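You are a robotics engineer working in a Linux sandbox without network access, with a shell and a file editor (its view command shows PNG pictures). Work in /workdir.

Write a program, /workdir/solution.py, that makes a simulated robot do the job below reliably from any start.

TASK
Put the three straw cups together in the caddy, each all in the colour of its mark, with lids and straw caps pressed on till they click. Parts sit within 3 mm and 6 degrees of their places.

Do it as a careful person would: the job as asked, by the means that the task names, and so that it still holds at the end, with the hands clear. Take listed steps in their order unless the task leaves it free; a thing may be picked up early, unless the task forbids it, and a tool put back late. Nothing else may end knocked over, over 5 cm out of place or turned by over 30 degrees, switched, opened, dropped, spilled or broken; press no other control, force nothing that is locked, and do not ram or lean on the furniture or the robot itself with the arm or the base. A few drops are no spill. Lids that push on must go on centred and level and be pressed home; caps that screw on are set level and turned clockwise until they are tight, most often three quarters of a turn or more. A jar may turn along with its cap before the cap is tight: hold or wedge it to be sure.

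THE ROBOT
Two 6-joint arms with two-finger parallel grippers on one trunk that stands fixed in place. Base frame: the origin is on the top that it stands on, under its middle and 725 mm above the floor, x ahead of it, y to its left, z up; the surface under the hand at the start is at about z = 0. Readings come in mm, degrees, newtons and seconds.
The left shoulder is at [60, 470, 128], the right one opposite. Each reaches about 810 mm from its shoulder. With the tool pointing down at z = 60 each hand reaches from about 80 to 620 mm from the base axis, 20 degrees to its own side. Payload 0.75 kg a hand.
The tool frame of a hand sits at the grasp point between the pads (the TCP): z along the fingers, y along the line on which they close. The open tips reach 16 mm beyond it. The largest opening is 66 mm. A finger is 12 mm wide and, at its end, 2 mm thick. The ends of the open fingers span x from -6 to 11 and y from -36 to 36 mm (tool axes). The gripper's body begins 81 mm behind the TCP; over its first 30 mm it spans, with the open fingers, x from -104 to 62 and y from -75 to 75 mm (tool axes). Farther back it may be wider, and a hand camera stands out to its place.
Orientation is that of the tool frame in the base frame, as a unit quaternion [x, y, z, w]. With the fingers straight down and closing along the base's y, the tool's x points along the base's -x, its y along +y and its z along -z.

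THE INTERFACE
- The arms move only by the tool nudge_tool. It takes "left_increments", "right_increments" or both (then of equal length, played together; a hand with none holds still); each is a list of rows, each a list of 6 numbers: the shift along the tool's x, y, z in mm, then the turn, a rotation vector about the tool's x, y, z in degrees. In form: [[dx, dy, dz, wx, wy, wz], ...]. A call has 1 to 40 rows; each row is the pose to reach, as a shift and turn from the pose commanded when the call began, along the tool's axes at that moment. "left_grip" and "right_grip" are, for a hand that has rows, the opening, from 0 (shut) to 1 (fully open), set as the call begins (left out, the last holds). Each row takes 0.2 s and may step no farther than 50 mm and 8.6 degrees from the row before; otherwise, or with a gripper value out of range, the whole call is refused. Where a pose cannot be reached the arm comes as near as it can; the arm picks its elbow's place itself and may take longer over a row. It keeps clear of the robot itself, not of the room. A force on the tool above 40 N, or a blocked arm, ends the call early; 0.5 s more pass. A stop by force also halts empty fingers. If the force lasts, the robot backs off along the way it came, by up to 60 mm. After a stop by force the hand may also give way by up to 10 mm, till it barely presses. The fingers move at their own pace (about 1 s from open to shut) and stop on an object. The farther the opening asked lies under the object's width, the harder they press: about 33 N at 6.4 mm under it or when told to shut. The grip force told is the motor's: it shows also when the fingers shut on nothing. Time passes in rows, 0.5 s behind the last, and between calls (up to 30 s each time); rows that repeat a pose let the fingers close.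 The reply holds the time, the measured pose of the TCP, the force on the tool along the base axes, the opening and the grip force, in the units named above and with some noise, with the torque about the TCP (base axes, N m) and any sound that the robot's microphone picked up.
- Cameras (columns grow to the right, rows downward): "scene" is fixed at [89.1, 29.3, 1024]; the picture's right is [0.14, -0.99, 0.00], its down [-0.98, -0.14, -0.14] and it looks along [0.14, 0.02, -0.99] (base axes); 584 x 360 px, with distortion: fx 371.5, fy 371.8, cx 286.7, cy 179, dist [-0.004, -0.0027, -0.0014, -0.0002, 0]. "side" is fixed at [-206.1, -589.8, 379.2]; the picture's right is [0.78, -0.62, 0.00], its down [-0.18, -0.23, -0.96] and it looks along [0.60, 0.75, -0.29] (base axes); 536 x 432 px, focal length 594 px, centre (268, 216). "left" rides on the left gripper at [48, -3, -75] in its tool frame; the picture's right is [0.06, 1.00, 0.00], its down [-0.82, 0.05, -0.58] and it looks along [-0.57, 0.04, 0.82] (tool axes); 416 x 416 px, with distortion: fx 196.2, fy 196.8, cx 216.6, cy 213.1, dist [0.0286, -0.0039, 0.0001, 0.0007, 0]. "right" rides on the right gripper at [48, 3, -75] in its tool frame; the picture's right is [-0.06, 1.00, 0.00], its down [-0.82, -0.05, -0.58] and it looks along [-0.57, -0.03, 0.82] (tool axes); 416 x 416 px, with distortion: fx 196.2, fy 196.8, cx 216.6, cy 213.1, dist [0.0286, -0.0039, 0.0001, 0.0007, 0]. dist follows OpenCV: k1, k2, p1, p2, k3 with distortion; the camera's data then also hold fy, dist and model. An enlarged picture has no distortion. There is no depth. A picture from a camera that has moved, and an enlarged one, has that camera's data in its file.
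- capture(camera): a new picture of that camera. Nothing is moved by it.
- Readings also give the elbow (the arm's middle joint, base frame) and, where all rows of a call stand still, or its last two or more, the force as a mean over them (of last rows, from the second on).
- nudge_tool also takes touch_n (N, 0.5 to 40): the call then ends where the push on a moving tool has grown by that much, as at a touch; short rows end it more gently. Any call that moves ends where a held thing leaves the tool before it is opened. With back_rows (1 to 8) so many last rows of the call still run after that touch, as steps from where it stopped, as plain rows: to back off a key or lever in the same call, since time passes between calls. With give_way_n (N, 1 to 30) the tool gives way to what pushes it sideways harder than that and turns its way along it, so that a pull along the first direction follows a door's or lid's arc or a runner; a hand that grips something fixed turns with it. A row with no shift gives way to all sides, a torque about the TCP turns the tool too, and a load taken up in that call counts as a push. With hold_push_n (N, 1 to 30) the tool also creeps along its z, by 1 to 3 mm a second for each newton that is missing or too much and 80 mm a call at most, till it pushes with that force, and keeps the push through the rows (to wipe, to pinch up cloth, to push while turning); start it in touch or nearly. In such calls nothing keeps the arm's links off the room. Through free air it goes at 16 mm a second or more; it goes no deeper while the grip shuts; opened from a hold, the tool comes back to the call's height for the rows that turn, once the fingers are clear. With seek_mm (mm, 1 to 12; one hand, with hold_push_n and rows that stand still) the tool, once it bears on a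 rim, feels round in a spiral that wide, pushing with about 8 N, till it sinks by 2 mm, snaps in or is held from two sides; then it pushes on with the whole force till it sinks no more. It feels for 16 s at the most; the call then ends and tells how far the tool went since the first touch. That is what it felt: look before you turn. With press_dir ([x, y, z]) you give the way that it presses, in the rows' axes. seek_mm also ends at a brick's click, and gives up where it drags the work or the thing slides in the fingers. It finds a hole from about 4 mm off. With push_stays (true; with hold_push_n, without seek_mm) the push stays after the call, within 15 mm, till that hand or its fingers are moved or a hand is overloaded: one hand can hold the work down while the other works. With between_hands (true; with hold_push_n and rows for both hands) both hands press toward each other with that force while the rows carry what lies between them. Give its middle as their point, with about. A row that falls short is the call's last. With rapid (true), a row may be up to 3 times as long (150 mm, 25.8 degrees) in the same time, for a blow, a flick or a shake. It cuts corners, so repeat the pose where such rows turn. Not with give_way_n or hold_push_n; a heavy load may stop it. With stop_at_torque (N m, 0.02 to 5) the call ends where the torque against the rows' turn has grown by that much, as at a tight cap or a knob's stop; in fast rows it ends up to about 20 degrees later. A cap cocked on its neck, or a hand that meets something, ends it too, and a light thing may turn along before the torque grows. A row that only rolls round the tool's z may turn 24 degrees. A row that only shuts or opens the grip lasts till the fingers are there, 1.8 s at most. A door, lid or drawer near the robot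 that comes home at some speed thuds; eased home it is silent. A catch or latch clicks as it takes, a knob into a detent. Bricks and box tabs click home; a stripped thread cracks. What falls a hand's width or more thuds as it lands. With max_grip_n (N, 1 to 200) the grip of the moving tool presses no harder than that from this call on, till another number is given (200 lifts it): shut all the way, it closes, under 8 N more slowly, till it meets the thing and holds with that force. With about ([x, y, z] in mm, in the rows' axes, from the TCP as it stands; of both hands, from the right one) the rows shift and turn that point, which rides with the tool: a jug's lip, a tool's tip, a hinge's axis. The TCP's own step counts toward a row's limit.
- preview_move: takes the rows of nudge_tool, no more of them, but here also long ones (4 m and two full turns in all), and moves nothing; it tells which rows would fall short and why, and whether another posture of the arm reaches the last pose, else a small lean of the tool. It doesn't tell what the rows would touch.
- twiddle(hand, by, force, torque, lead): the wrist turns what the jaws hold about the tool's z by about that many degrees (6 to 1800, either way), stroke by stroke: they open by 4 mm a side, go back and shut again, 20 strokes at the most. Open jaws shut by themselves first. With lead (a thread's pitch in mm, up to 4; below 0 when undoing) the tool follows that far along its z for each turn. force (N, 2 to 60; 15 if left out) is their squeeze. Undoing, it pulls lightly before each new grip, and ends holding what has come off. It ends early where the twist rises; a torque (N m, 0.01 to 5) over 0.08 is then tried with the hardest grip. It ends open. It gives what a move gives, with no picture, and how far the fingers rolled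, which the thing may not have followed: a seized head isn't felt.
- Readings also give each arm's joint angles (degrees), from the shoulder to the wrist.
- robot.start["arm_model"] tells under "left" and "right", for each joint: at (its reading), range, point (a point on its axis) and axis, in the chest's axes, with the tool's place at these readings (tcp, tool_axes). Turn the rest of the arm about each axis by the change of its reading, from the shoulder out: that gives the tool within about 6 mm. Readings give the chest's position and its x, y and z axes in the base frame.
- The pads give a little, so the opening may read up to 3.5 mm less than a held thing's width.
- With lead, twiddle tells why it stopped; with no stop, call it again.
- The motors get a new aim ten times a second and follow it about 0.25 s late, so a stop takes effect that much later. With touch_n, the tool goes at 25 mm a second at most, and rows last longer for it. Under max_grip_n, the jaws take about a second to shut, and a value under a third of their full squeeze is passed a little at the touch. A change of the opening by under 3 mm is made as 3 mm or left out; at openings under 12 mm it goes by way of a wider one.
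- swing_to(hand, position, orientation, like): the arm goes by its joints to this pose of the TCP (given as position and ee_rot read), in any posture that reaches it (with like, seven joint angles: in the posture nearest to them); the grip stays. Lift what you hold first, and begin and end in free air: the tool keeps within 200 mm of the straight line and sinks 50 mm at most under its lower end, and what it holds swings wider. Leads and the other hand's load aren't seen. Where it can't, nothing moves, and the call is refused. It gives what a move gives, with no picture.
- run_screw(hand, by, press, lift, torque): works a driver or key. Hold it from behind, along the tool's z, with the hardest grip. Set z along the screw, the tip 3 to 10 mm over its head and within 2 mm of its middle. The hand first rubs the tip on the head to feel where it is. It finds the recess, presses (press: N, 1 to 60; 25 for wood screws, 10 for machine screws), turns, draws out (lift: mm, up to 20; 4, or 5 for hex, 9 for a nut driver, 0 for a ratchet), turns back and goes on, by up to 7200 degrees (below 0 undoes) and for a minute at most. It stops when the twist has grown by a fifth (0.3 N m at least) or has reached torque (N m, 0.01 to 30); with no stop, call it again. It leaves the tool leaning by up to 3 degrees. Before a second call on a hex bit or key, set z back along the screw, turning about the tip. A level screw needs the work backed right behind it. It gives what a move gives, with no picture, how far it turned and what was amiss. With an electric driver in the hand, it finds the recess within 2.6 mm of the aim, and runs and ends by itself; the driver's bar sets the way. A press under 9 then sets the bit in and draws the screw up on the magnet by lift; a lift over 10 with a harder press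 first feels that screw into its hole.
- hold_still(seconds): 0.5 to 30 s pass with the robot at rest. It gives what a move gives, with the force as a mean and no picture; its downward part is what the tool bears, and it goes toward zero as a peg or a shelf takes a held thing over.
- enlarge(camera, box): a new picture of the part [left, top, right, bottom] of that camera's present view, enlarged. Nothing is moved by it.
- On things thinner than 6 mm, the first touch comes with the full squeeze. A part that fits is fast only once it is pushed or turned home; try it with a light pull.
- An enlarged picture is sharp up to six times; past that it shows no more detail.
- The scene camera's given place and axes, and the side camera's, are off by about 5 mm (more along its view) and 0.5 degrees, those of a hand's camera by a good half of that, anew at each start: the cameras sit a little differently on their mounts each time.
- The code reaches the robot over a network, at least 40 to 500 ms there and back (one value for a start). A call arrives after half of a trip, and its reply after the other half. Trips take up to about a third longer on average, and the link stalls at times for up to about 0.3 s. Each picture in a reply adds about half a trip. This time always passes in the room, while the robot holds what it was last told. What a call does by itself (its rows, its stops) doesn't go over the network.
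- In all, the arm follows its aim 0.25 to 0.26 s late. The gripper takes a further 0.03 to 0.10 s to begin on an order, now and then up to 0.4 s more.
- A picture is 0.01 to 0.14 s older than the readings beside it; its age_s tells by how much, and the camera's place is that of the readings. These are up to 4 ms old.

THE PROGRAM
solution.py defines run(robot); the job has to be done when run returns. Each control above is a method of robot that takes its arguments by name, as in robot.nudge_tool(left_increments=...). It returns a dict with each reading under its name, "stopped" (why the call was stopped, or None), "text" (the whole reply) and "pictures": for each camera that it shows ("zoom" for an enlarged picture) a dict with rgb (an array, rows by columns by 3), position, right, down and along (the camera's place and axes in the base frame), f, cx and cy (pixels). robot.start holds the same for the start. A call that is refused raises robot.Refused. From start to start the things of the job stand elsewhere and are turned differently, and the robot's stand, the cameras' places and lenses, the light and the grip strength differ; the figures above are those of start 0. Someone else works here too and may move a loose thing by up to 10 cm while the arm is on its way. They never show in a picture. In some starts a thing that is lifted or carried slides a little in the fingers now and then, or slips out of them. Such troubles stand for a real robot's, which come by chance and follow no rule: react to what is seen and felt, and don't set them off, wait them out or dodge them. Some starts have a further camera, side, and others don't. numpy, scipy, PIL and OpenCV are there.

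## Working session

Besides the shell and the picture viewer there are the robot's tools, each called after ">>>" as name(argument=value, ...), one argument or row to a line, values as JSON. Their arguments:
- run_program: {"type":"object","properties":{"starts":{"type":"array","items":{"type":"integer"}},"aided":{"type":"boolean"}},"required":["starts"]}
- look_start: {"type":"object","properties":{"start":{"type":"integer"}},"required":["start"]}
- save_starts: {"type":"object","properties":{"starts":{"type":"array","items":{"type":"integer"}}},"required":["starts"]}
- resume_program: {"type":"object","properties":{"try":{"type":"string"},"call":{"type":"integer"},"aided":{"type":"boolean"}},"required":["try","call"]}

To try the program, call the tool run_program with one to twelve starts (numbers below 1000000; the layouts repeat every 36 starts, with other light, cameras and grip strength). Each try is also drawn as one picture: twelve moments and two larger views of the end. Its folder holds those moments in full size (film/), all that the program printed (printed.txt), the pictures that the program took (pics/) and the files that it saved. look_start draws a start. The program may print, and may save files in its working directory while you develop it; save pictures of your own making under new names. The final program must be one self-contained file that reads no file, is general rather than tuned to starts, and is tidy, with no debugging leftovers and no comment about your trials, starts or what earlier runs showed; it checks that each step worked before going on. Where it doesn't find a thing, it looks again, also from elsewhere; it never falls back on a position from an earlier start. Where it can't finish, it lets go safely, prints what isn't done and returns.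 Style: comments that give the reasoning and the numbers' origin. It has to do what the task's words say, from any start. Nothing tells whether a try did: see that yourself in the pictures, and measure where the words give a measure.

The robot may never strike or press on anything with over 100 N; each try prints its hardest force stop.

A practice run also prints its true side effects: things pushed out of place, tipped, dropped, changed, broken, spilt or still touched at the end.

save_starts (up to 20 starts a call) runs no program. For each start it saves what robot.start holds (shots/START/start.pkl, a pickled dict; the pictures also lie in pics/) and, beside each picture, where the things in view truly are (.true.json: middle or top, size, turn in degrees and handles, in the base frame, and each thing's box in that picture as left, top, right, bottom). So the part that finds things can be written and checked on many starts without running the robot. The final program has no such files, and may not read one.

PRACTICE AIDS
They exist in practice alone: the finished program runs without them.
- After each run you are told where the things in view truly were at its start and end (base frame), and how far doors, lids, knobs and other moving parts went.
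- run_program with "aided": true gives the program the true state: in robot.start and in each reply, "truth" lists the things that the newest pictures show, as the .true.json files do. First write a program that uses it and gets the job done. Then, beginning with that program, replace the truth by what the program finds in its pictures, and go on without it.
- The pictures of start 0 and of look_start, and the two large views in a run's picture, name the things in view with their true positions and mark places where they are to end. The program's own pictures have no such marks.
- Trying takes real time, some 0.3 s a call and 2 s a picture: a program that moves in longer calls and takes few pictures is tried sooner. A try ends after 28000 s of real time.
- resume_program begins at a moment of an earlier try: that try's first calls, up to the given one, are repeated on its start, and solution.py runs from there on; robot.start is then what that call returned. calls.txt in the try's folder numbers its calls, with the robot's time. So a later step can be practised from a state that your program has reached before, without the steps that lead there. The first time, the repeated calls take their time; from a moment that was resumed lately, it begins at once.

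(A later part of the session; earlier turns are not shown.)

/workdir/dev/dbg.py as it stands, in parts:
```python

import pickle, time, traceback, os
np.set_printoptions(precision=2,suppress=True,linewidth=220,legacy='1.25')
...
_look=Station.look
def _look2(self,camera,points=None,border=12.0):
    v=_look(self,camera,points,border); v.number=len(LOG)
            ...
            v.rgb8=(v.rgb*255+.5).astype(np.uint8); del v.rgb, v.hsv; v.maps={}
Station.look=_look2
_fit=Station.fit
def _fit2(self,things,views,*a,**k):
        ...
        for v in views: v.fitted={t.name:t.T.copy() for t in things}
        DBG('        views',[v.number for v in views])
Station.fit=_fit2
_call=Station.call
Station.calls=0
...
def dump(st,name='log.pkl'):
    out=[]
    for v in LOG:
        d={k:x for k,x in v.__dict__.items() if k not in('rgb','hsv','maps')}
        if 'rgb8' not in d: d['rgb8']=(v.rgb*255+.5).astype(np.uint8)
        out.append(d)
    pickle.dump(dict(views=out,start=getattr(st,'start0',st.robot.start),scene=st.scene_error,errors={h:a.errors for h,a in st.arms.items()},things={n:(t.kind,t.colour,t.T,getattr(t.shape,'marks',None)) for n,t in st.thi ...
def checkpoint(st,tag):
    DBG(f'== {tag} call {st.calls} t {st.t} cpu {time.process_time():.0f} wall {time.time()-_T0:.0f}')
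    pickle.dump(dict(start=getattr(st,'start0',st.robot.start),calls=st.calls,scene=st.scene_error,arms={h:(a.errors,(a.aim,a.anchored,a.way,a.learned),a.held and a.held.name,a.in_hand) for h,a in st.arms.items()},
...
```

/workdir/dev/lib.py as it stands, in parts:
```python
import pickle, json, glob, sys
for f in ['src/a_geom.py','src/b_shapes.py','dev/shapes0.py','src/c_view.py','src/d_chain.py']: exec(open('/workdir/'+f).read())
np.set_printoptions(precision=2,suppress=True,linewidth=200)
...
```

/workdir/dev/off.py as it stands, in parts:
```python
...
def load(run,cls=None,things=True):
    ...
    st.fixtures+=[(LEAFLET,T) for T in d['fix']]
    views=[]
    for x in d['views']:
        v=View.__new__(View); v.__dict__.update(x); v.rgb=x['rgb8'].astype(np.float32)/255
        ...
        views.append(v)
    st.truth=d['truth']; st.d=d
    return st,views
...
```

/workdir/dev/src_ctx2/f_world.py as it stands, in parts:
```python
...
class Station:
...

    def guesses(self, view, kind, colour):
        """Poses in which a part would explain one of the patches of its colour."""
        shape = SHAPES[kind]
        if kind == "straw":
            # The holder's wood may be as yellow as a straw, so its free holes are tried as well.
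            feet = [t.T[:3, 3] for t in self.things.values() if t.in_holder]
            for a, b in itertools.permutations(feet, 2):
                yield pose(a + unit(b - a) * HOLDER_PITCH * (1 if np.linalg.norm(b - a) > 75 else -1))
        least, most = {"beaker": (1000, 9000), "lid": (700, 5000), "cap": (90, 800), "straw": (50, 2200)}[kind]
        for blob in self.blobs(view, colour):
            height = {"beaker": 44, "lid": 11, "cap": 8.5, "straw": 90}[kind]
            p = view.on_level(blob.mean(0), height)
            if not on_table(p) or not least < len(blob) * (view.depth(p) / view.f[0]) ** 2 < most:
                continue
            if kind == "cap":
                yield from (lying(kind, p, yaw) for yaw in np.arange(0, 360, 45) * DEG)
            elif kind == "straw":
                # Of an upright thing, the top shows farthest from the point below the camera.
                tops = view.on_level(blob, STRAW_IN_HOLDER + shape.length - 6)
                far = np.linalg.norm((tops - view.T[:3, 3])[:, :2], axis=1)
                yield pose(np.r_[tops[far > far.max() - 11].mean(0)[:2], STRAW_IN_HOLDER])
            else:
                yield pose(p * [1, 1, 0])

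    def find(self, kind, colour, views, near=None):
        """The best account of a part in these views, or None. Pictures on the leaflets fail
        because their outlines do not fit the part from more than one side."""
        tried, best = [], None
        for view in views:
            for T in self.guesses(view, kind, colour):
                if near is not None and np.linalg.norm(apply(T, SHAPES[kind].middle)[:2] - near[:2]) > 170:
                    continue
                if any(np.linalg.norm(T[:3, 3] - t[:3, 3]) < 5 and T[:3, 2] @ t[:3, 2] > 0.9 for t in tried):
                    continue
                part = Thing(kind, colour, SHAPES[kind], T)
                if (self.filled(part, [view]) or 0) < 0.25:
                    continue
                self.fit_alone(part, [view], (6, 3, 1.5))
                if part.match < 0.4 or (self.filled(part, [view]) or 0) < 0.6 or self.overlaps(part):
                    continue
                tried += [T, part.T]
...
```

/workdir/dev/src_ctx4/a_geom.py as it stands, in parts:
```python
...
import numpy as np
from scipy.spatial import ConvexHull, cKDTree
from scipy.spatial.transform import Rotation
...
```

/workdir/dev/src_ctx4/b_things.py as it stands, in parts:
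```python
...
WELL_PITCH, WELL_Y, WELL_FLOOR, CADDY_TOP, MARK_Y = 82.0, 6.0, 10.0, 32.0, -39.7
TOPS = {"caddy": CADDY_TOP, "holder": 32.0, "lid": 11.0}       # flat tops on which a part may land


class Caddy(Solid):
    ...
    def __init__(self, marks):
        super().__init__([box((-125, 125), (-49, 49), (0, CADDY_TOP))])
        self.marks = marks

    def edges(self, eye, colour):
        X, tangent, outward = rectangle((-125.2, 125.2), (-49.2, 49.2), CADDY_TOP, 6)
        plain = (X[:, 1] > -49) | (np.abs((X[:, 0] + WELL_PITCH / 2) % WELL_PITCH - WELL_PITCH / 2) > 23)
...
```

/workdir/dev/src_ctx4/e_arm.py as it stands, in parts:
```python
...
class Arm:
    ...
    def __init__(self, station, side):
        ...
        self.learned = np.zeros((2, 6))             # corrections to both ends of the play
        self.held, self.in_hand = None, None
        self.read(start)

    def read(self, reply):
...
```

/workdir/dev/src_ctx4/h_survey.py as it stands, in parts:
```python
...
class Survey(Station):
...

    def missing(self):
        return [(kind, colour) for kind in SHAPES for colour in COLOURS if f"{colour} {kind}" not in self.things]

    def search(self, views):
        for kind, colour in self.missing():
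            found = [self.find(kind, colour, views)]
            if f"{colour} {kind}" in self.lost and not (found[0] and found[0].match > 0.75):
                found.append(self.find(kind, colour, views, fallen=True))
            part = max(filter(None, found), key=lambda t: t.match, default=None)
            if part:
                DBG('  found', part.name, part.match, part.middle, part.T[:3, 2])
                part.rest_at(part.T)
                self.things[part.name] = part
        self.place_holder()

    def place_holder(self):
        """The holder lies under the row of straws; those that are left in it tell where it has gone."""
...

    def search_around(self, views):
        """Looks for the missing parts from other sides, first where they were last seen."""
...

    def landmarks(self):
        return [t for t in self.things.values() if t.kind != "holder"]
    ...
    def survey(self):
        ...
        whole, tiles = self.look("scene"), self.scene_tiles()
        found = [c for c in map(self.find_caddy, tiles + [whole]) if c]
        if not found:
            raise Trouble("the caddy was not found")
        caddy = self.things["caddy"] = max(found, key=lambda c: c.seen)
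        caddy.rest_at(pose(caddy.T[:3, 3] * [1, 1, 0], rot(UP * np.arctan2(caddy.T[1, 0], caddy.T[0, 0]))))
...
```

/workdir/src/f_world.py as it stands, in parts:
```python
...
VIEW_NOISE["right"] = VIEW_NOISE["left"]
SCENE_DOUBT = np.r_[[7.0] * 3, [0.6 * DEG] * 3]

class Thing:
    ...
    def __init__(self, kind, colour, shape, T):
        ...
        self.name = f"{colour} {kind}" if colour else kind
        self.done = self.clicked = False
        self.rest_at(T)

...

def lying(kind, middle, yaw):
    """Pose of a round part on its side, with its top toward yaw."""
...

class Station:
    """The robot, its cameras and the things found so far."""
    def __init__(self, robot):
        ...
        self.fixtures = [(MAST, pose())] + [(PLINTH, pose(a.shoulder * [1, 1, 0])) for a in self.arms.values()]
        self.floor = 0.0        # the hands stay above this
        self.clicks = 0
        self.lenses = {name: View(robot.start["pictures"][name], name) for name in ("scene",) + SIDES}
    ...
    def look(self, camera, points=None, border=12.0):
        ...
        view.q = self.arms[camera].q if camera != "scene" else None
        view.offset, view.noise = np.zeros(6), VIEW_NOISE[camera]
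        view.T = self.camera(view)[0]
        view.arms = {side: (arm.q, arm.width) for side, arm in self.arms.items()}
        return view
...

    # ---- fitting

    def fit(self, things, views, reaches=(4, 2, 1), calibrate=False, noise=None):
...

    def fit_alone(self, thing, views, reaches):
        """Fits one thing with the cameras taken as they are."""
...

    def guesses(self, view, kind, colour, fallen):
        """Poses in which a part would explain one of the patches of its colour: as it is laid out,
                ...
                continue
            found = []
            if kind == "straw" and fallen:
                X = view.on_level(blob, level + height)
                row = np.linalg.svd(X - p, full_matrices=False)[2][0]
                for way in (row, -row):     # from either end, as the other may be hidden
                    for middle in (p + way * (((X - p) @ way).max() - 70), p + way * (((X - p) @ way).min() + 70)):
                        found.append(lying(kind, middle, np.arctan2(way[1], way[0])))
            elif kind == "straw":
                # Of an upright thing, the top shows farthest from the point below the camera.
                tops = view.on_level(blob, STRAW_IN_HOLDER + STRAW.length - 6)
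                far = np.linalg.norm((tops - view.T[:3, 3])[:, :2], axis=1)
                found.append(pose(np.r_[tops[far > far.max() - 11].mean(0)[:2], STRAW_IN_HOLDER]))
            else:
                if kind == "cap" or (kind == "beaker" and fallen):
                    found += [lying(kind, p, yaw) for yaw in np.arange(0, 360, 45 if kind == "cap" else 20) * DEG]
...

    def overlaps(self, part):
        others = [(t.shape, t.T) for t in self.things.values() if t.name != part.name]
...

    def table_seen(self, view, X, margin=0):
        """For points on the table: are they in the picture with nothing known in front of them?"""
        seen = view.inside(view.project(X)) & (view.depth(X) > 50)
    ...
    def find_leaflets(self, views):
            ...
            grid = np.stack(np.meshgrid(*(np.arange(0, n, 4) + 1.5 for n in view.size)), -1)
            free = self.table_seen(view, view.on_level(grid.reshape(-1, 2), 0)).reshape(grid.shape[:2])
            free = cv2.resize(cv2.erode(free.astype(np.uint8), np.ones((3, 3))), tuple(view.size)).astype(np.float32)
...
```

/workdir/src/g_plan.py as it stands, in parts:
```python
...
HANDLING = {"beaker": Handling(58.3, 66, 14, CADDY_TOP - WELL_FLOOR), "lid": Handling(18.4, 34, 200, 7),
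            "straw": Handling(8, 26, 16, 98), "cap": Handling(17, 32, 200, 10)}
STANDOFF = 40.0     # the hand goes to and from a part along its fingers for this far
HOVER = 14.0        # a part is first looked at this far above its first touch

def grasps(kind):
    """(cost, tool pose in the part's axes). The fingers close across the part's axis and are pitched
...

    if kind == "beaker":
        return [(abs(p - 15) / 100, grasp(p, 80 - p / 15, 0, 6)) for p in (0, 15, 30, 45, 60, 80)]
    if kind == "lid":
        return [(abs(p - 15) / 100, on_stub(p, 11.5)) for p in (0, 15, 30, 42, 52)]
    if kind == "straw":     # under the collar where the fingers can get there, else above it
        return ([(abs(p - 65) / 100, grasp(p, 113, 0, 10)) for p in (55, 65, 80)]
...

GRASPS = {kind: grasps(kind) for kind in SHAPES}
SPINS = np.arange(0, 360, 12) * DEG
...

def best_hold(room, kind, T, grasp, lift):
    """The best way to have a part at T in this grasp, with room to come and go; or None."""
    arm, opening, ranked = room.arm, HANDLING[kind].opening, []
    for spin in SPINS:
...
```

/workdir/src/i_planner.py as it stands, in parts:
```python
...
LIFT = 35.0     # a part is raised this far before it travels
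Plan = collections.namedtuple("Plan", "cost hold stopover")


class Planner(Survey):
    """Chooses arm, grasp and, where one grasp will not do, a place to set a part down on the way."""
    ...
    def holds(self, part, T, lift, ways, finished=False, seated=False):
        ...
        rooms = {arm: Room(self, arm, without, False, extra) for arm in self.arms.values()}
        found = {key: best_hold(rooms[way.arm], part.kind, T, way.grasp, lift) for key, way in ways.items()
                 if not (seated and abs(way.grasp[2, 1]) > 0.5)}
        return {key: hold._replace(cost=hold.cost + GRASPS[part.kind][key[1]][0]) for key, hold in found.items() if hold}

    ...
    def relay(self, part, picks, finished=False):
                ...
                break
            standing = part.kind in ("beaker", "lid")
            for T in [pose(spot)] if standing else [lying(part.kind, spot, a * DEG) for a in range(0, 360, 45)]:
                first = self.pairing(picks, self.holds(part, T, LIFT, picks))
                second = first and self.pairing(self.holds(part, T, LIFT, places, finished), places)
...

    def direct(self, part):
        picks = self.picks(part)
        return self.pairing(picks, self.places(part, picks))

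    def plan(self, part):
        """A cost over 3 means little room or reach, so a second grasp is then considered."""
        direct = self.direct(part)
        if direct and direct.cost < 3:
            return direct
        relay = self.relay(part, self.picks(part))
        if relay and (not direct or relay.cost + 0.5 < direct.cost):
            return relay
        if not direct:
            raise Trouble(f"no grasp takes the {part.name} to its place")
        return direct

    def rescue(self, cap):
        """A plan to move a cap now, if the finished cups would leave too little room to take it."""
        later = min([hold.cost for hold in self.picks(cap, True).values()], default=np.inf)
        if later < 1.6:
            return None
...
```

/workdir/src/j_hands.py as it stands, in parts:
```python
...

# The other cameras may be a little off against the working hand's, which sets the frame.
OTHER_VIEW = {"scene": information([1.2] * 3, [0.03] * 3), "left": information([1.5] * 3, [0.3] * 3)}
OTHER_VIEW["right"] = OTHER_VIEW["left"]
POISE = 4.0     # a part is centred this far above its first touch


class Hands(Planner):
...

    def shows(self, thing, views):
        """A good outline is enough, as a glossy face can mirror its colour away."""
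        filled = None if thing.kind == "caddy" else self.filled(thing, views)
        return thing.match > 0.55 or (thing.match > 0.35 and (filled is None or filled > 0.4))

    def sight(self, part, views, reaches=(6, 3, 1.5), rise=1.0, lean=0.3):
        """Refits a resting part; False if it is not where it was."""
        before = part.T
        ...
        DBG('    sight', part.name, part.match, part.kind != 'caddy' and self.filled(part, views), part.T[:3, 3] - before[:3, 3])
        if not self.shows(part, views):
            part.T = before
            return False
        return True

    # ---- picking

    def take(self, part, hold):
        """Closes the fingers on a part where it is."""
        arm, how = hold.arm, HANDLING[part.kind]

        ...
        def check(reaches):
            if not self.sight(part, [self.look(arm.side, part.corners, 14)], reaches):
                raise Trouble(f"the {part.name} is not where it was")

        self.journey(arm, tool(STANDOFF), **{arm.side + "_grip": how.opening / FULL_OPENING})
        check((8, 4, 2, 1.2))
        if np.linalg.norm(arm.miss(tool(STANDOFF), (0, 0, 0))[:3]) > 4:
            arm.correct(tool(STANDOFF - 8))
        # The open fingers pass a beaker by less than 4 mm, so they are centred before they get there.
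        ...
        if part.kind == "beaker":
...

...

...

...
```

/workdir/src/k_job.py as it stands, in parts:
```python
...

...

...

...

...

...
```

```bash
cd /workdir && for s in 1 7 4 10 11 12 14; do echo $s $(ls runs/015_start$s | wc -l) $(grep '^==' runs/015_start$s/dbg.txt | tail -1) $(grep -c TROUBLE runs/015_start$s/dbg.txt); done; grep -h "yellow cap" runs/015_start13/dbg.txt | head -3; python3 dev/show.py 015_start13 165 166 167 168 170 179 270 272
```

```text
1 8 == yellow beaker call 127 t 260.5 cpu 115 wall 1734 0
7 6 == green cap call 61 t 138.8 cpu 31 wall 429 0
4 7 == green beaker call 89 t 245.1 cpu 107 wall 1711 0
10 5 == survey call 42 t 99.7 cpu 18 wall 263 0
11 8 == yellow beaker call 115 t 264.3 cpu 115 wall 1673 0
12 6 == yellow beaker call 67 t 142.3 cpu 73 wall 1055 0
14 5 == survey call 40 t 94.2 cpu 62 wall 936 0
  found yellow cap 0.69 [ 434.62 -210.62    8.49] [ 0.28  0.96 -0.  ]
yellow cap     [ 422.21 -213.99    8.46] match 0.62 seen 459
  bring yellow cap right 1.47 80 False
```

View /workdir/dev/m.png

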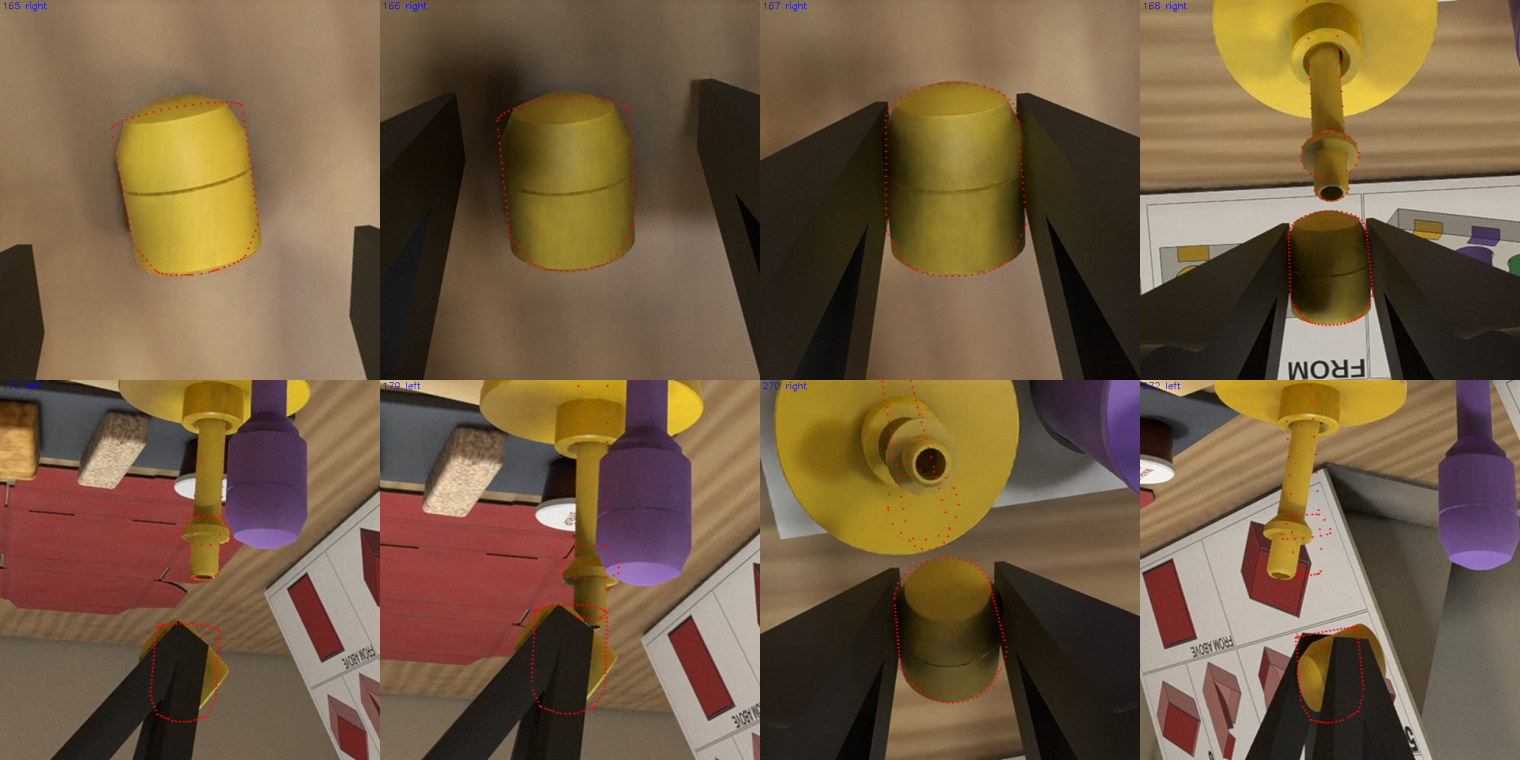

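```bash
cd /workdir && ls runs/015_start8/pics | sed -n '1,4p;100,104p' | tr '\n' ' '; echo; for s in 5 8 15 16 1 7 11 4 12; do echo "-- $s"; grep -E "in hand [a-z]+ [a-z]+ False|TROUBLE|>>.*(left the|stop|thud)" runs/015_start$s/dbg.txt | tr -s ' '| cut -c1-150; grep -E "^[a-z]+ cap +\[" runs/015_start$s/dbg.txt | awk '{printf "%s ", $(NF-2)}'; echo; done; sh dev/brief.sh 015_start7 | tail -12; cat dev/show.py
```

```text
000_left.json 000_left.png 000_right.json 000_right.png 121_zoom.png 123_zoom.json 123_zoom.png 125_scene.json 125_scene.png 
-- 5
0.91 0.94 0.65 
-- 8
0.83 0.87 0.73 
-- 15
!! TROUBLE the purple cap is not where it was
0.82 0.78 0.63 
-- 16
0.83 0.77 0.73 
-- 1
0.83 0.91 0.76 
-- 7
0.94 0.74 0.63 
-- 11
0.80 0.84 0.64 
-- 4
0.85 0.88 0.78 
-- 12
0.85 0.85 0.76 
== survey call 43 t 92.8 cpu 21 wall 272
 bring green cap right 4.23 180 [190.1 90. 8.5]
 glance
[24] sight green cap 0.87 1.00 [-1.77 1.78 1.11]
[25] sight green cap 0.79 1.00 [-0.59 -0.06 0.43]
[26] sight green cap 0.74 1.00 [2.85 1.79 0.47]
 gripped 21.80
[27] in hand green cap True 0.85 53 1.00 [-0.3 0.25 -0.39 0.15 0.37 0.07] None
[28] in hand green cap True 0.88 53 1.00 [-0.2 1.36 -0.2 0.56 0.23 0.19] None
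[29] sight green cap 0.95 1.00 [ 0.03 -0.31 -0.27]
== green cap call 61 t 138.8 cpu 31 wall 429
 bring yellow cap right 4.20 180 [ 139.9 -150. 8.5]
# usage: show.py run n1 n2 ...  -> overlays of the fitted things ('5a' draws all things)
exec(open('/workdir/dev/off.py').read())
st,views=load(sys.argv[1]); ims=[]
for a in sys.argv[2:]:
    v=views[int(a.rstrip('an'))]; f=v.things if a[-1]=='a' else {} if a[-1]=='n' else getattr(v,'fitted',None) or {}
    objs=[]
    for name,T in f.items():
        if name=='holder': continue
        colour,kind=(None,name) if ' ' not in name else name.split()
        objs.append((st.things['caddy'].shape if kind=='caddy' else SHAPES[kind],T,colour))
    im=draw(v,objs,1.5); ims.append(cv2.resize(im,(int(im.shape[1]*380/im.shape[0]),380),interpolation=cv2.INTER_AREA))
rows=[[]]
for im in ims:
    if sum(i.shape[1] for i in rows[-1])+im.shape[1]>1620: rows.append([])
    rows[-1].append(im)
rows=[np.hstack(r) for r in rows]; W=max(r.shape[1] for r in rows)
cv2.imwrite('/workdir/dev/m.png',np.vstack([np.pad(r,((0,0),(0,W-r.shape[1]),(0,0))) for r in rows]))
```

```bash
cd /workdir && python3 - <<'EOF'
def sub(path, old, new, n=1):
    s=open(path).read()
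    assert s.count(old)==n, (path, old, s.count(old))
    open(path,'w').write(s.replace(old,new))
def between(path,a,b,new):
    s=open(path).read(); i=s.index(a); j=s.index(b,i) if b else len(s)
    open(path,'w').write(s[:i]+new+s[j:])

p='src/b_things.py'
sub(p,'''TOPS = {"caddy": CADDY_TOP, "holder": 32.0, "lid": 11.0}       # flat tops on which a part may land
''','''LYING = {"beaker": 87.9 * DEG, "straw": 88.7 * DEG, "cap": 90 * DEG}    # the axis of a part on its side, from upright
''')
sub(p,'''        self.marks = marks
''','''        self.marks = marks
        self.patches = {colour: Solid([box((x - 20, x + 20), (-49, -30), (CADDY_TOP - 12, CADDY_TOP))])
                        for x, colour in zip((-WELL_PITCH, 0, WELL_PITCH), marks)}
''')

p='src/f_world.py'
sub(p,'''        self.done = self.clicked = False
''','''        self.done = self.clicked = self.handled = False
        self.upturned = kind != "straw" and T[2, 2] < -0.5
        self.style = "upturned " * bool(self.upturned) + kind       # how it is gripped
''')
between(p,'def lying(kind, middle, yaw):','class Station:','''def resting(shape, spot, tilt, yaw):
    """Pose of a round part that touches the table under its middle at spot, its top tilted toward yaw."""
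    T = along((0, 0, 0), UP * np.cos(tilt) + heading(yaw) * np.sin(tilt))
    return shifted(T, (spot - apply(T, shape.middle)) * [1, 1, 0] - UP * apply(T, shape.corners)[:, 2].min())


''')
between(p,'    def guesses(self, view, kind, colour, fallen):','    def overlaps(self, part):','''    def guesses(self, view, kind, colour):
        """Poses in which a part, as parts are laid out, would explain one of the patches of its colour."""
        if kind == "straw":
            # The holder's wood may be as yellow as a straw, so its free holes are tried as well.
            feet = [t.T[:3, 3] for t in self.things.values() if t.in_holder]
            for a, b in itertools.permutations(feet, 2):
                yield pose(a + unit(b - a) * HOLDER_PITCH * (1 if np.linalg.norm(b - a) > 75 else -1))
        least, most = {"beaker": (1000, 9000), "lid": (700, 5000), "cap": (90, 800), "straw": (50, 2200)}[kind]
        for blob in self.blobs(view, colour):
            p = view.on_level(blob.mean(0), {"beaker": 44, "lid": 10, "cap": 8.5, "straw": 90}[kind])
            if not on_table(p) or not least < len(blob) * (view.depth(p) / view.f[0]) ** 2 < most:
                continue
            if kind == "straw":
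                # Of an upright thing, the top shows farthest from the point below the camera.
                tops = view.on_level(blob, STRAW_IN_HOLDER + STRAW.length - 6)
                far = np.linalg.norm((tops - view.T[:3, 3])[:, :2], axis=1)
                yield pose(np.r_[tops[far > far.max() - 11].mean(0)[:2], STRAW_IN_HOLDER])
            elif kind == "cap":
                yield from (resting(CAP, p, LYING[kind], yaw) for yaw in YAWS)
            else:
                yield pose(p * [1, 1, 0])

    def find(self, kind, colour, views):
        """The best account of a part in these views, or None. Pictures on the leaflets fail
        because their outlines do not fit the part from more than one side."""
        tried, best = [], None
        for view in views:
            for T in self.guesses(view, kind, colour):
                if any(np.linalg.norm(T[:3, 3] - t[:3, 3]) < 5 and T[:3, 2] @ t[:3, 2] > 0.97 for t in tried):
                    continue
                part = Thing(kind, colour, SHAPES[kind], T)
                if self.overlaps(part) or (self.filled(part, [view]) or 0) < 0.25:
                    continue
                self.fit_alone(part, [view], (6, 3, 1.5))
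                if part.match < 0.4 or (self.filled(part, [view]) or 0) < 0.6 or self.overlaps(part):
                    continue
                tried += [T, part.T]
                self.fit_alone(part, views, (2.5, 1.2))
                if part.match > 0.45 and (best is None or part.match > best.match):
                    best = part
        return best

    def turn_round(self, cap, views):
        """From afar a lying cap's two ends look alike: takes it end for end if that fits better."""
        ways = [self.fit_alone(Thing("cap", cap.colour, CAP, cap.turned(yaw)), views, (3, 1.5, 1)) for yaw in (0, np.pi)]
        DBG('    ends', cap.name, ways[0].match, ways[1].match)
        if abs(cap.T[2, 2]) < 0.3 and ways[1].match > ways[0].match + 0.04:
            cap.rest_at(ways[1].T)
            return True
        return False

''')
sub(p,'''    def table_seen(self, view, X, margin=0):
        """For points on the table: are they in the picture with nothing known in front of them?"""''','''    def in_sight(self, view, X, margin=0):
        """For each point: is it in the picture with nothing known in front of it?"""''')
sub(p,'self.table_seen(','self.in_sight(',2)
sub(p,'''SCENE_DOUBT = np.r_''','''# The other cameras may be a little off against the working hand's, which sets the frame.
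OTHER_VIEW = {"scene": information([1.2] * 3, [0.03] * 3), "left": information([1.5] * 3, [0.3] * 3)}
OTHER_VIEW["right"] = OTHER_VIEW["left"]
YAWS = np.arange(0, 360, 45) * DEG
SCENE_DOUBT = np.r_''')
sub(p,'''    def fit_alone(self, thing, views, reaches):''','''    def reset(self, views):
        """Takes back what a fit has put down to the pictures' own errors."""
        for view in views:
            view.offset, view.T = np.zeros(6), self.camera(view)[0]

    def fit_alone(self, thing, views, reaches):''')
sub(p,'''        view.offset, view.noise = np.zeros(6), VIEW_NOISE[camera]
        view.T = self.camera(view)[0]
''','''        view.noise = VIEW_NOISE[camera]
        self.reset([view])
''')
sub(p,'''    # ---- fitting
''','''    def shows(self, thing, views):
        """After a fit: is it there? A good outline is enough, as a glossy face can mirror its colour away."""
        filled = None if thing.kind == "caddy" else self.filled(thing, views)
        return thing.match > 0.55 or (thing.match > 0.35 and (filled is None or filled > 0.4))

    # ---- fitting
''')

p='src/g_plan.py'
sub(p,'''            "straw": Handling(8, 26, 16, 98), "cap": Handling(17, 32, 200, 10)}
''','''            "straw": Handling(8, 26, 16, 98), "cap": Handling(17, 32, 200, 10),
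            "upturned beaker": Handling(53, 66, 14, 0), "upturned lid": Handling(59.6, 66, 16, 0),
            "upturned cap": Handling(17, 32, 200, 0)}
''')
sub(p,'''def grasps(kind):''','def grasps(style):')
sub(p,'''    if kind == "beaker":
        return [(abs(p - 15)''','''    if style.startswith("upturned"):    # from its foot's side, a lid by its rim, and slanted so as to tip it over
        height = {"upturned beaker": 10, "upturned lid": 9, "upturned cap": 9}[style]
        return [(0, grasp(180 + p, height, 0, 10)) for p in (-50, -42, -32, 32, 42, 50)]
    if style == "beaker":
        return [(abs(p - 15)''')
sub(p,'    if kind == "lid":\n        return [(abs','    if style == "lid":\n        return [(abs')
sub(p,'    if kind == "straw":     # under','    if style == "straw":     # under')
sub(p,'GRASPS = {kind: grasps(kind) for kind in SHAPES}','GRASPS = {style: grasps(style) for style in HANDLING}')
sub(p,'def best_hold(room, kind, T, grasp, lift):','def best_hold(room, part, T, grasp, lift):')
sub(p,'room.arm, HANDLING[kind].opening, []','room.arm, HANDLING[part.style].opening, []')

p='src/h_survey.py'
between(p,'    def search(self, views):','    def place_holder(self):','''    def search(self, views):
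        """Looks for the missing parts as they are laid out. One that got away may lie any way up."""
        for kind, colour in self.missing():
            if kind == "straw" or not getattr(self.lost.get(f"{colour} {kind}"), "handled", False):
                part = self.find(kind, colour, views)
                if part:
                    DBG('  found', part.name, part.match, part.middle, part.T[:3, 2])
                    part.rest_at(part.T)
                    self.things[part.name] = part
        self.place_holder()

''')
between(p,'    def search_around(self, views):','    def landmarks(self):','')
sub(p,'''        found = [c for c in map(self.find_caddy, tiles + [whole]) if c]
        if not found:
            raise Trouble("the caddy was not found")
''','''        found = []

        def seen_in(*views):
            found.extend(filter(None, map(self.find_caddy, views)))
            return bool(found)

        if not seen_in(whole, *tiles):
            self.look_around(lambda view: seen_in(view, self.look("scene")), [])
            for arm in self.arms.values():
                self.park(arm)
            tiles = self.scene_tiles()
            if not seen_in(*tiles):
                raise Trouble("the caddy was not found")
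''')
sub(p,'''        self.search(views)
        self.fit(self.landmarks(), views, (1.5, 1), calibrate=True)
''','''        self.search(views)
        for t in self.landmarks():
            if t.kind == "cap":
                self.turn_round(t, views)
        self.fit(self.landmarks(), views, (1.5, 1), calibrate=True)
''')
sub(p,'''        self.search_around([])
        self.floor = 0.0
        return views
''','''        self.floor = 0.0
''')
sub(p,'''    def missing(self):''','''    def side_views(self, room, target, rises, distances):
        """Free postures whose camera looks at the target from so many degrees up and mm away."""
        arm = room.arm
        for yaw, rise, pitch, distance in itertools.product(range(0, 360, 20), rises, (15, 45), distances):
            R = tool_axes(yaw * DEG, pitch * DEG)
            eye = target + distance * (UP * np.sin(rise * DEG) - heading(yaw * DEG) * np.cos(rise * DEG))
            q = arm.solve(pose(eye - R @ self.mounts[arm.side][:3, 3], R), 8)
            if q is not None and room.clearance(q, arm.width, True) > 35:
                yield q, distance

    def missing(self):''')

open('src/h_trace.py','w').write('''

# ---------------------------------------------------------------- parts that got away

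class Tracer(Survey):
    """Finds a part wherever and however it has come to rest."""

    def explained(self, view, colour, X, leaflets=False):
        """For each point: does a known thing of that colour lie on the same line of sight?"""
        caddy, known = self.things["caddy"], np.zeros(len(X), bool)
        for shape, T, other in self.in_the_way(view) + [(caddy.shape.patches[colour], caddy.T, colour)]:
            if other == colour or (leaflets and shape is LEAFLET):
                eye = apply(inv(T), view.T[:3, 3])
                known |= np.isfinite(shape.hit(eye, apply(inv(T), X) - eye, 3))
        return known

    def clues(self, views, kind, colour):
        """Places of patches of the colour that nothing accounts for, the likeliest by size and place first."""
        area, found = {"beaker": 4500, "lid": 2700, "straw": 1100, "cap": 300}[kind], []
        last = self.lost.get(f"{colour} {kind}")
        for view in views:
            for blob in self.blobs(view, colour):
                X = view.on_level(blob[::3], 15)
                X = X[~self.explained(view, colour, X, leaflets=True)]
                share = len(X) and 3 * len(X) * (view.depth(X.mean(0)) / view.f[0]) ** 2 / area
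                if share > 0.12 and on_table(X.mean(0)):
                    away = np.linalg.norm((X.mean(0) - last.middle)[:2]) if last else 0
                    found.append((abs(np.log(share)) + away / 200, X.mean(0)))
        return [place for _, place in sorted(found, key=lambda clue: clue[0])]

    def close_views(self, target):
        """A place in enlarged pictures: from two sides that differ and show much of it, and from above."""
        around, near = target + box((-75, 75), (-75, 75), (-15, 60)), target + ring(20, 0, 8)
        views, sights = [], [unit(target - self.lens("scene").T[:3, 3])]
        options = [(arm, q, distance) for arm in self.arms.values() for q, distance in
                   self.side_views(Room(self, arm, other_arm=False), target, (30, 45), (300, 400))]

        def worth(option):
            arm, q, distance = option
            lens = self.lens(arm.side, q)
            apart = np.linalg.norm(np.cross(sights, unit(target - lens.T[:3, 3])), axis=1).min()
            return self.in_sight(lens, near).mean() + apart - distance / 1000 - bool(arm.held)

        for _ in range(min(5, len(options))):
            arm, q, _ = options.pop(int(np.argmax([worth(option) for option in options])))
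            with contextlib.suppress(Trouble):
                self.park(self.other(arm))
                self.travel(arm, q)
                views.append(self.look(arm.side, around, 0))
                sights.append(unit(target - views[-1].T[:3, 3]))
            if len(views) == 2:
                break
        for arm in self.arms.values():
            self.park(arm)
        views.append(self.look("scene", around, 0))
        for view in views:
            view.noise = OTHER_VIEW[view.camera]
        return views

    def lumps(self, colour, views, target):
        """The two largest clouds of points near the target that no picture shows in another colour."""
        grid = box(range(-90, 91, 3), range(-90, 91, 3), range(2, 150, 3)).reshape(61, -1, 3) + target * [1, 1, 0]
        votes = []
        for view in views:
            uv, slack = view.project(grid), 1 + 2 * int(2 * view.f[0] / view.depth(target))     # 2 mm each way
            votes.append((view.sample(cv2.dilate(view.map(colour), np.ones((slack, slack))), uv) > 0.5) & view.inside(uv))
        kept = np.sum(votes, axis=0) >= 2
        X, possible, new = grid[kept], True, False
        for view, vote in zip(views, votes):
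            seen = self.in_sight(view, X)
            possible, new = possible & (vote[kept] | ~seen), new | (vote[kept] & seen & ~self.explained(view, colour, X))
        kept[kept] = possible & new
        labels = ndimage.label(kept.reshape(61, 61, -1), np.ones((3, 3, 3)))[0].reshape(kept.shape)
        sizes = np.bincount(labels[kept], minlength=1)
        return [grid[labels == k] for k in np.argsort(-sizes)[:2] if sizes[k] > 20]

    def inspect(self, kind, colour, target):
        """Tries the part every likely way up in close pictures of a place; the best account or None."""
        views, shape, best = self.close_views(target), SHAPES[kind], None
        room = Room(self, self.arms["left"], other_arm=False)
        for X in self.lumps(colour, views, target):
            middle = X.mean(0)
            axes = list(np.linalg.svd(X - middle, full_matrices=False)[2]) + [UP]
            axes += [heading(yaw) for yaw in YAWS[:4]] if kind == "cap" else []
            poses = [along(middle - s * axis * shape.length / 2, s * axis) for axis in axes for s in (1, -1)]
            if kind == "straw":     # from either end, as the other may be hidden
                poses = [along(middle + axis * foot, axis) for axis in (axes[0], -axes[0])
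                         for foot in (((X - middle) @ axis).min() + 2, ((X - middle) @ axis).max() - 2 - shape.length)]
            for T in poses:
                part = Thing(kind, colour, shape, T)
                part.expect(T, information([10] * 3, [20] * 3))
                self.reset(views)
                self.fit([part], views, (10, 6, 3, 1.5, 1))
                # It has to rest on something; that also tells a lid from one that lies on its stub.
                lowest = part.corners[:, 2].min()
                score = part.seen * (1 if lowest > -4 and min(lowest, room.distance(shape, part.T)) < 4 else 0.6)
                DBG('      try', len(X), part.match, score, lowest, part.T[:3, 2], part.middle)
                if part.match > 0.45 and self.shows(part, views) and not self.overlaps(part) and (not best or score > best[0]):
                    best = score, part.T, lowest
        if not best:
            return None
        _, T, lowest = best
        if abs(lowest) < 4 and not (kind == "straw" and T[2, 2] > 0.9):
            tilt = np.arccos(np.clip(T[2, 2], -1, 1))
            stable = np.round(tilt / (np.pi / 2)) * np.pi / 2       # a cap's tilt is hard to see
            tilt = stable if abs(tilt - stable) < (15 if kind == "cap" else 1.5) * DEG else tilt
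            T = resting(shape, apply(T, shape.middle), tilt, np.arctan2(T[1, 2], T[0, 2]))
        return Thing(kind, colour, shape, T)

    def trace(self, views):
        """Follows up the clues to the missing parts in these views, then in pictures from other sides."""
        visited = collections.defaultdict(list)

        def follow_up(*views):
            self.search(views)
            for kind, colour in self.missing():
                places = visited[kind, colour]
                for place in self.clues(views, kind, colour):
                    if len(places) < 6 and all(np.linalg.norm(place - other) > 50 for other in places):
                        places.append(place)
                        part = self.inspect(kind, colour, place)
                        DBG('  inspected', colour, kind, place, part and (part.middle, part.T[:3, 2]))
                        if part:
                            self.things[part.name], part.handled = part, True
                            break
            return not self.missing()

        self.floor = SURVEY_FLOOR
        try:
            if not follow_up(*views):
                last = [t.middle * [1, 1, 0] for name, t in self.lost.items() if name not in self.things]
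                self.look_around(follow_up, last[:2])
        finally:
            self.floor = 0.0
''')
sub('src/a_geom.py','from scipy.spatial import Conv','from scipy import ndimage\nfrom scipy.spatial import Conv')

p='src/i_planner.py'
sub(p,'class Planner(Survey)','class Planner(Tracer)')
sub(p,'best_hold(rooms[way.arm], part.kind, T,','best_hold(rooms[way.arm], part, T,')
sub(p,'GRASPS[part.kind]','GRASPS[part.style]',2)
sub(p,'''            standing = part.kind in ("beaker", "lid")
            for T in [pose(spot)] if standing else [lying(part.kind, spot, a * DEG) for a in range(0, 360, 45)]:
''','''            standing = part.kind in ("beaker", "lid")
            for T in [pose(spot)] if standing else [resting(part.shape, spot, LYING[part.kind], yaw) for yaw in YAWS]:
''')
sub(p,'''    def direct(self, part):
        picks = self.picks(part)
        return self.pairing(picks, self.places(part, picks))
''','''    def anywhere(self, part, tilts):
        """A plan to set the part down on a free spot at the first of these tilts that can be had; or None."""
        picks, spots = self.picks(part), self.free_spots(part)[:5]
        for tilt, spot in itertools.product(tilts, spots):
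            poses = [resting(part.shape, spot, tilt * DEG, yaw) for yaw in YAWS]
            plans = [(self.pairing(picks, self.holds(part, T, LIFT, picks)), T) for T in poses]
            plans = [plan._replace(stopover=T) for plan, T in plans if plan]
            if plans:
                return min(plans, key=lambda plan: plan.cost)
        return None

    def direct(self, part):
        picks = self.picks(part)
        return None if part.upturned else self.pairing(picks, self.places(part, picks))
''')
between(p,'    def plan(self, part):','    def rescue(self, cap):','''    def plan(self, part):
        """A cost over 3 means little room or reach, so a second grasp is then considered."""
        plan = self.direct(part)
        if part.upturned:
            # A lid is stood on edge past its balance, which lies at 86 degrees; the others are laid down.
            plan = self.anywhere(part, (62, 70, 77) if part.kind == "lid" else (88, 100, 110))
        elif not plan or plan.cost > 3:
            relay = self.relay(part, self.picks(part))
            plan = relay if relay and (not plan or relay.cost + 0.5 < plan.cost) else plan
        if not plan and not self.carrier(part):     # it may come to lie better elsewhere
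            plan = self.anywhere(part, SET_DOWN_TILTS[part.kind])
        if not plan:
            raise Trouble(f"no grasp takes the {part.name} to its place")
        return plan

''')
sub(p,'''Plan = collections''','''# Degrees from upright at which a part may be let go on the table: those at which it stays come first.
SET_DOWN_TILTS = {"beaker": (0, 88, 20, 65), "lid": (0, 25, 50), "straw": (89, 70, 45), "cap": (90, 0, 65, 115, 40)}
Plan = collections''')

p='src/j_hands.py'
between(p,"# The other cameras may be a little off","POISE =","")
between(p,'    def shows(self, thing, views):','    def sight(','')
sub(p,'arm, how = hold.arm, HANDLING[part.kind]','arm, how = hold.arm, HANDLING[part.style]')
sub(p,'''            if not self.sight(part, [self.look(arm.side, part.corners, 14)], reaches):
                raise Trouble(f"the {part.name} is not where it was")
''','''            views = [self.look(arm.side, part.corners, 14)]
            if not self.sight(part, views, reaches):
                raise Trouble(f"the {part.name} is not where it was")
            return views
''')
sub(p,'''        check((8, 4, 2, 1.2))
''','''        views = check((8, 4, 2, 1.2))
        if part.kind == "cap" and self.turn_round(part, views):
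            raise Trouble(f"the {part.name} lies the other way round")
''')
sub(p,'''        # The open fingers pass a beaker by less than 4 mm, so they are centred before they get there.
        arm.glide(tool(24 if part.kind == "beaker" else 9), 6, speed=10)
        if part.kind == "beaker":
''','''        # The open fingers pass a wide part by less than 4 mm, so they are centred before they get there.
        arm.glide(tool(24 if how.width > 50 else 9), 6, speed=10)
        if how.width > 50:
''')
sub(p,'''        arm.held, arm.in_hand = part, inv(hold.grasp)
''','''        arm.held, arm.in_hand, arm.attempts = part, inv(hold.grasp), 0
        part.handled = True
''')
sub(p,'width = HANDLING[arm.held.kind].width','width = HANDLING[arm.held.style].width')
between(p,'        before, base_before = part.T, base and base.T','        if not self.shows(part, views):\n            part.T = before\n            raise Trouble(f"the {part.name} was not seen','''        before, base_before = part.T, base and base.T

        def trial(T, under):
            part.expect(T, self.grip_belief(tool, T))
            if base:
                base.rest_at(under, 1.0, 0.4)
            self.reset(views)
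            self.fit([part] + [base] * bool(base), views, (5, 2.5, 1.2))
            return part.seen, base and base.seen

        T, under = before, base_before
        most = trial(T, under)[0]
        if base and base.kind == "straw" and base.match < 0.6:      # it may have been pushed over in the bore
            bore = self.bore(part)
            leans = [pose(bore, rot(turn)) @ pose(-bore) @ self.seat(base) for turn in ring(5.5 * DEG, 0, 6)]
            under = max([under, self.seat(base)] + leans, key=lambda lean: trial(T, lean)[1])
            most = trial(T, under)[0]
        if part.match < 0.6:        # it may have swung between the pads, or slid down along them
            guesses = []
            for swing, slide in itertools.product((0, 7, -7, 15, -15, 25, -25, 38, -38), (0, 6, 13)):
                guess = tool @ pose(10 * UP, rot([0, swing * DEG, 0])) @ pose(-10 * UP) @ inv(tool) @ before
                guess = shifted(guess, -slide * unit(UP - tool[:3, 1] * tool[2, 1]))
                part.expect(guess, self.grip_belief(tool, guess))
                guesses.append((self.fit_alone(part, views[:1], (6, 3, 1.2)).seen, part.T))
            for _, guess in sorted(guesses, key=lambda guess: -guess[0])[:3]:
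                seen = trial(guess, under)[0]
                if seen > 1.15 * most + 3:
                    most, T = seen, guess
            trial(T, under)
        DBG('    in hand', part.name, T is before and under is base_before, part.match, round(part.seen), self.filled(part, views),
            gap(before, part.T) / np.r_[1, 1, 1, DEG, DEG, DEG], base and (base.match, round(base.seen), gap(base_before, base.T)[:3]))
''')
between(p,'        room, found = Room(self, helper), []','            try:\n                self.travel(helper, q)','''        found = []
        for q, distance in self.side_views(Room(self, helper), target, (12, 28), (210, 290)):
            added = self.foresee(self.lens(helper.side, q), things, OTHER_VIEW[helper.side])
            found.append((doubt(known + added) + distance / 4000, q))
        for value, q in sorted(found, key=lambda f: f[0])[:4]:
            DBG('    watch', value)
''')
sub(p,'best_hold(room, part.kind, self.seat(part)','best_hold(room, part, self.seat(part)')
sub(p,'other_arm=False), part.kind, shifted(T, 1.5 * UP)','other_arm=False), part, shifted(T, 1.5 * UP)')
sub(p,'arm.grip(HANDLING[arm.held.kind].opening)','arm.grip(HANDLING[arm.held.style].opening)')
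sub(p,'''        part.T = T
        if not self.sight(part, [self.look(arm.side, part.corners, 14)], (8, 4, 2, 1.2)):
''','''        part.T = T
        if part.upturned:
            self.lose(part)
            raise Trouble(f"the {part.name} was tipped over and has to be found again")
        if not self.sight(part, [self.look(arm.side, part.corners, 14)], (8, 4, 2, 1.2)):
''')
sub(p,'''    # ---- picking
''','''    def lose(self, thing):
        self.lost[thing.name] = self.things.pop(thing.name)
        if thing.in_holder and "holder" in self.things:
            self.lose(self.things["holder"])

    # ---- picking
''')
sub('src/e_arm.py','''        self.held, self.in_hand = None, None
''','''        self.held, self.in_hand = None, None
        self.attempts = 0                           # at fitting the held part as it is gripped now
''')

p='src/k_job.py'
between(p,'    def lose(self, thing):','    def attached(','')
sub(p,'TRIES = 5 ','TRIES = 8 ')
sub(p,'HANDLING[arm.held.kind].force','HANDLING[arm.held.style].force')
sub(p,'HANDLING[arm.held.kind].opening','HANDLING[arm.held.style].opening')
sub(p,'self.resting()','self.at_rest()',2)
sub(p,'def resting(self)','def at_rest(self)')
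sub(p,'''        self.search(views)
        self.floor = SURVEY_FLOOR if self.missing() else 0.0
        self.search_around([])
        self.floor = 0.0
''','''        self.trace(views)
''')
sub(p,'''        if base and (base.done or base.kind == "caddy"):''','''        if base and (base.done or base.kind == "caddy") and not part.upturned:''')
between(p,'        plan = self.relay(part, self.picks(part), part.kind == "cap")','    def ready(self, part):','''        plan = ((not part.upturned and self.relay(part, self.picks(part), part.kind == "cap"))
                or self.anywhere(part, SET_DOWN_TILTS[part.kind] + (135, 180)))
        if not plan:
            raise Trouble(f"there is no place to set the {part.name} down")
        self.set_down(arm, plan.stopover)

''')
sub(p,'''            if arm.held and self.failures[arm.held.name] < TRIES + 2:
                part = self.at_hand = arm.held
                return part, self.plan(part) if self.ready(part) and self.failures[part.name] in (0, 1, 3) else None
''','''            if arm.held:
                part, arm.attempts = arm.held, arm.attempts + 1
                self.at_hand = part
                if arm.attempts > 5:
                    return None
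                return part, self.plan(part) if self.ready(part) and arm.attempts < 3 else None
''')
sub(p,'''        checked = False
        for _ in range(70):''','''        checked = False
        if self.missing():
            self.take_stock()
        for _ in range(70):''')

# light debug log
p='dev/dbg.py'
between(p,'def _look2(','Station.look=_look2','''def _meta(v): return {k:x for k,x in v.__dict__.items() if k not in('rgb','hsv','maps')}
def _look2(self,camera,points=None,border=12.0):
    v=_look(self,camera,points,border); v.number=len(LOG)
    v.things={n:t.T.copy() for n,t in self.things.items()}; v.call=self.calls
    LOG.append(_meta(v))
    return v
''')
sub(p,'''        DBG('        views',[v.number for v in views])
''','''        DBG('        views',[v.number for v in views])
    for v in views: LOG[v.number]=_meta(v)
''')
between(p,'    out=[]\n    for v in LOG:','    pickle.dump(dict(views=out','    out=LOG\n')
sub(p,"wall {time.time()-_T0:.0f}')","wall {time.time()-_T0:.0f} MB {resource.getrusage(0).ru_maxrss//1000}'); dump(st)")
sub(p,'import pickle, time, traceback, os','import pickle, time, traceback, os, resource')
p='dev/off.py'
between(p,"    views=[]\n    for x in d['views']:","    st.truth=d['truth']",'''    folder=glob.glob(f'/workdir/runs/{run}*/log.pkl')[0][:-7]
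    class Views:
        def __len__(s): return len(d['views'])
        def __getitem__(s,k):
            if isinstance(k,slice): return [s[i] for i in range(*k.indices(len(s)))]
            x=d['views'][k]; v=View.__new__(View); v.__dict__.update(x)
            v.rgb=(x['rgb8'] if 'rgb8' in x else cv2.imread(glob.glob(folder+f"pics/{x['call']:03d}_*.png")[0])[...,::-1]).astype(np.float32)/255
            v.hsv=cv2.cvtColor(cv2.GaussianBlur(v.rgb,(0,0),0.8),cv2.COLOR_RGB2HSV); v.maps={}
            v.T=moved(st.camera(v)[0],v.offset)
            return v
    views=Views()
''')
EOF
grep -n "lying(\|search_around\|TOPS" src/*.py; ./build.sh dev/dbg.py; python3 - <<'EOF'
exec(open('/workdir/dev/off.py').read())
st,views=load('015_start8')
v=views[60]; print(v.call, v.camera)
im=cv2.imread(glob.glob(f'/workdir/runs/015_start8/pics/{v.call:03d}_*.png')[0])[...,::-1]; print(np.abs(im-v.rgb*255).max())
EOF
python3 -m pyflakes solution.py 2>&1 | head
```

```text
135 left
python3.13: No module named pyflakesTraceback (most recent call last):
  File "<stdin>", line 4, in <module>
IndexError: list index out of range
```

```bash
cd /workdir && ls runs/015_start8/pics | grep png | sed -n '1,8p;62,68p' | tr '\n' ' '; ls runs/015_start8/pics | grep -c png; sed -n '1,8p;133,137p' runs/015_start8/calls.txt | cut -c1-120; python3 - <<'EOF'
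exec(open('/workdir/dev/off.py').read())
st,views=load('015_start8')
print([(x['call'],x['camera']) for x in st.d['views'][:5]+st.d['views'][58:64]], len(views))
EOF
```

```text
000_left.png 000_right.png 000_scene.png 000_side.png 006_scene.png 007_zoom.png 008_zoom.png 009_zoom.png 152_scene.png 154_zoom.png 158_zoom.png 162_zoom.png 164_zoom.png 165_zoom.png 168_zoom.png 255
1 0.9 s swing_to
2 4.6 s nudge_tool
3 5.5 s swing_to
4 8.7 s nudge_tool
5 9.0 s capture
6 9.4 s enlarge
7 9.8 s enlarge
8 10.2 s enlarge
133 347.6 s nudge_tool
134 350.2 s nudge_tool
135 350.8 s enlarge
136 356.9 s nudge_tool
137 357.4 s enlarge
[(5, 'scene'), (6, 'scene'), (7, 'scene'), (8, 'scene'), (9, 'scene'), (128, 'left'), (132, 'left'), (135, 'left'), (137, 'left'), (138, 'scene'), (141, 'left')] 251
```

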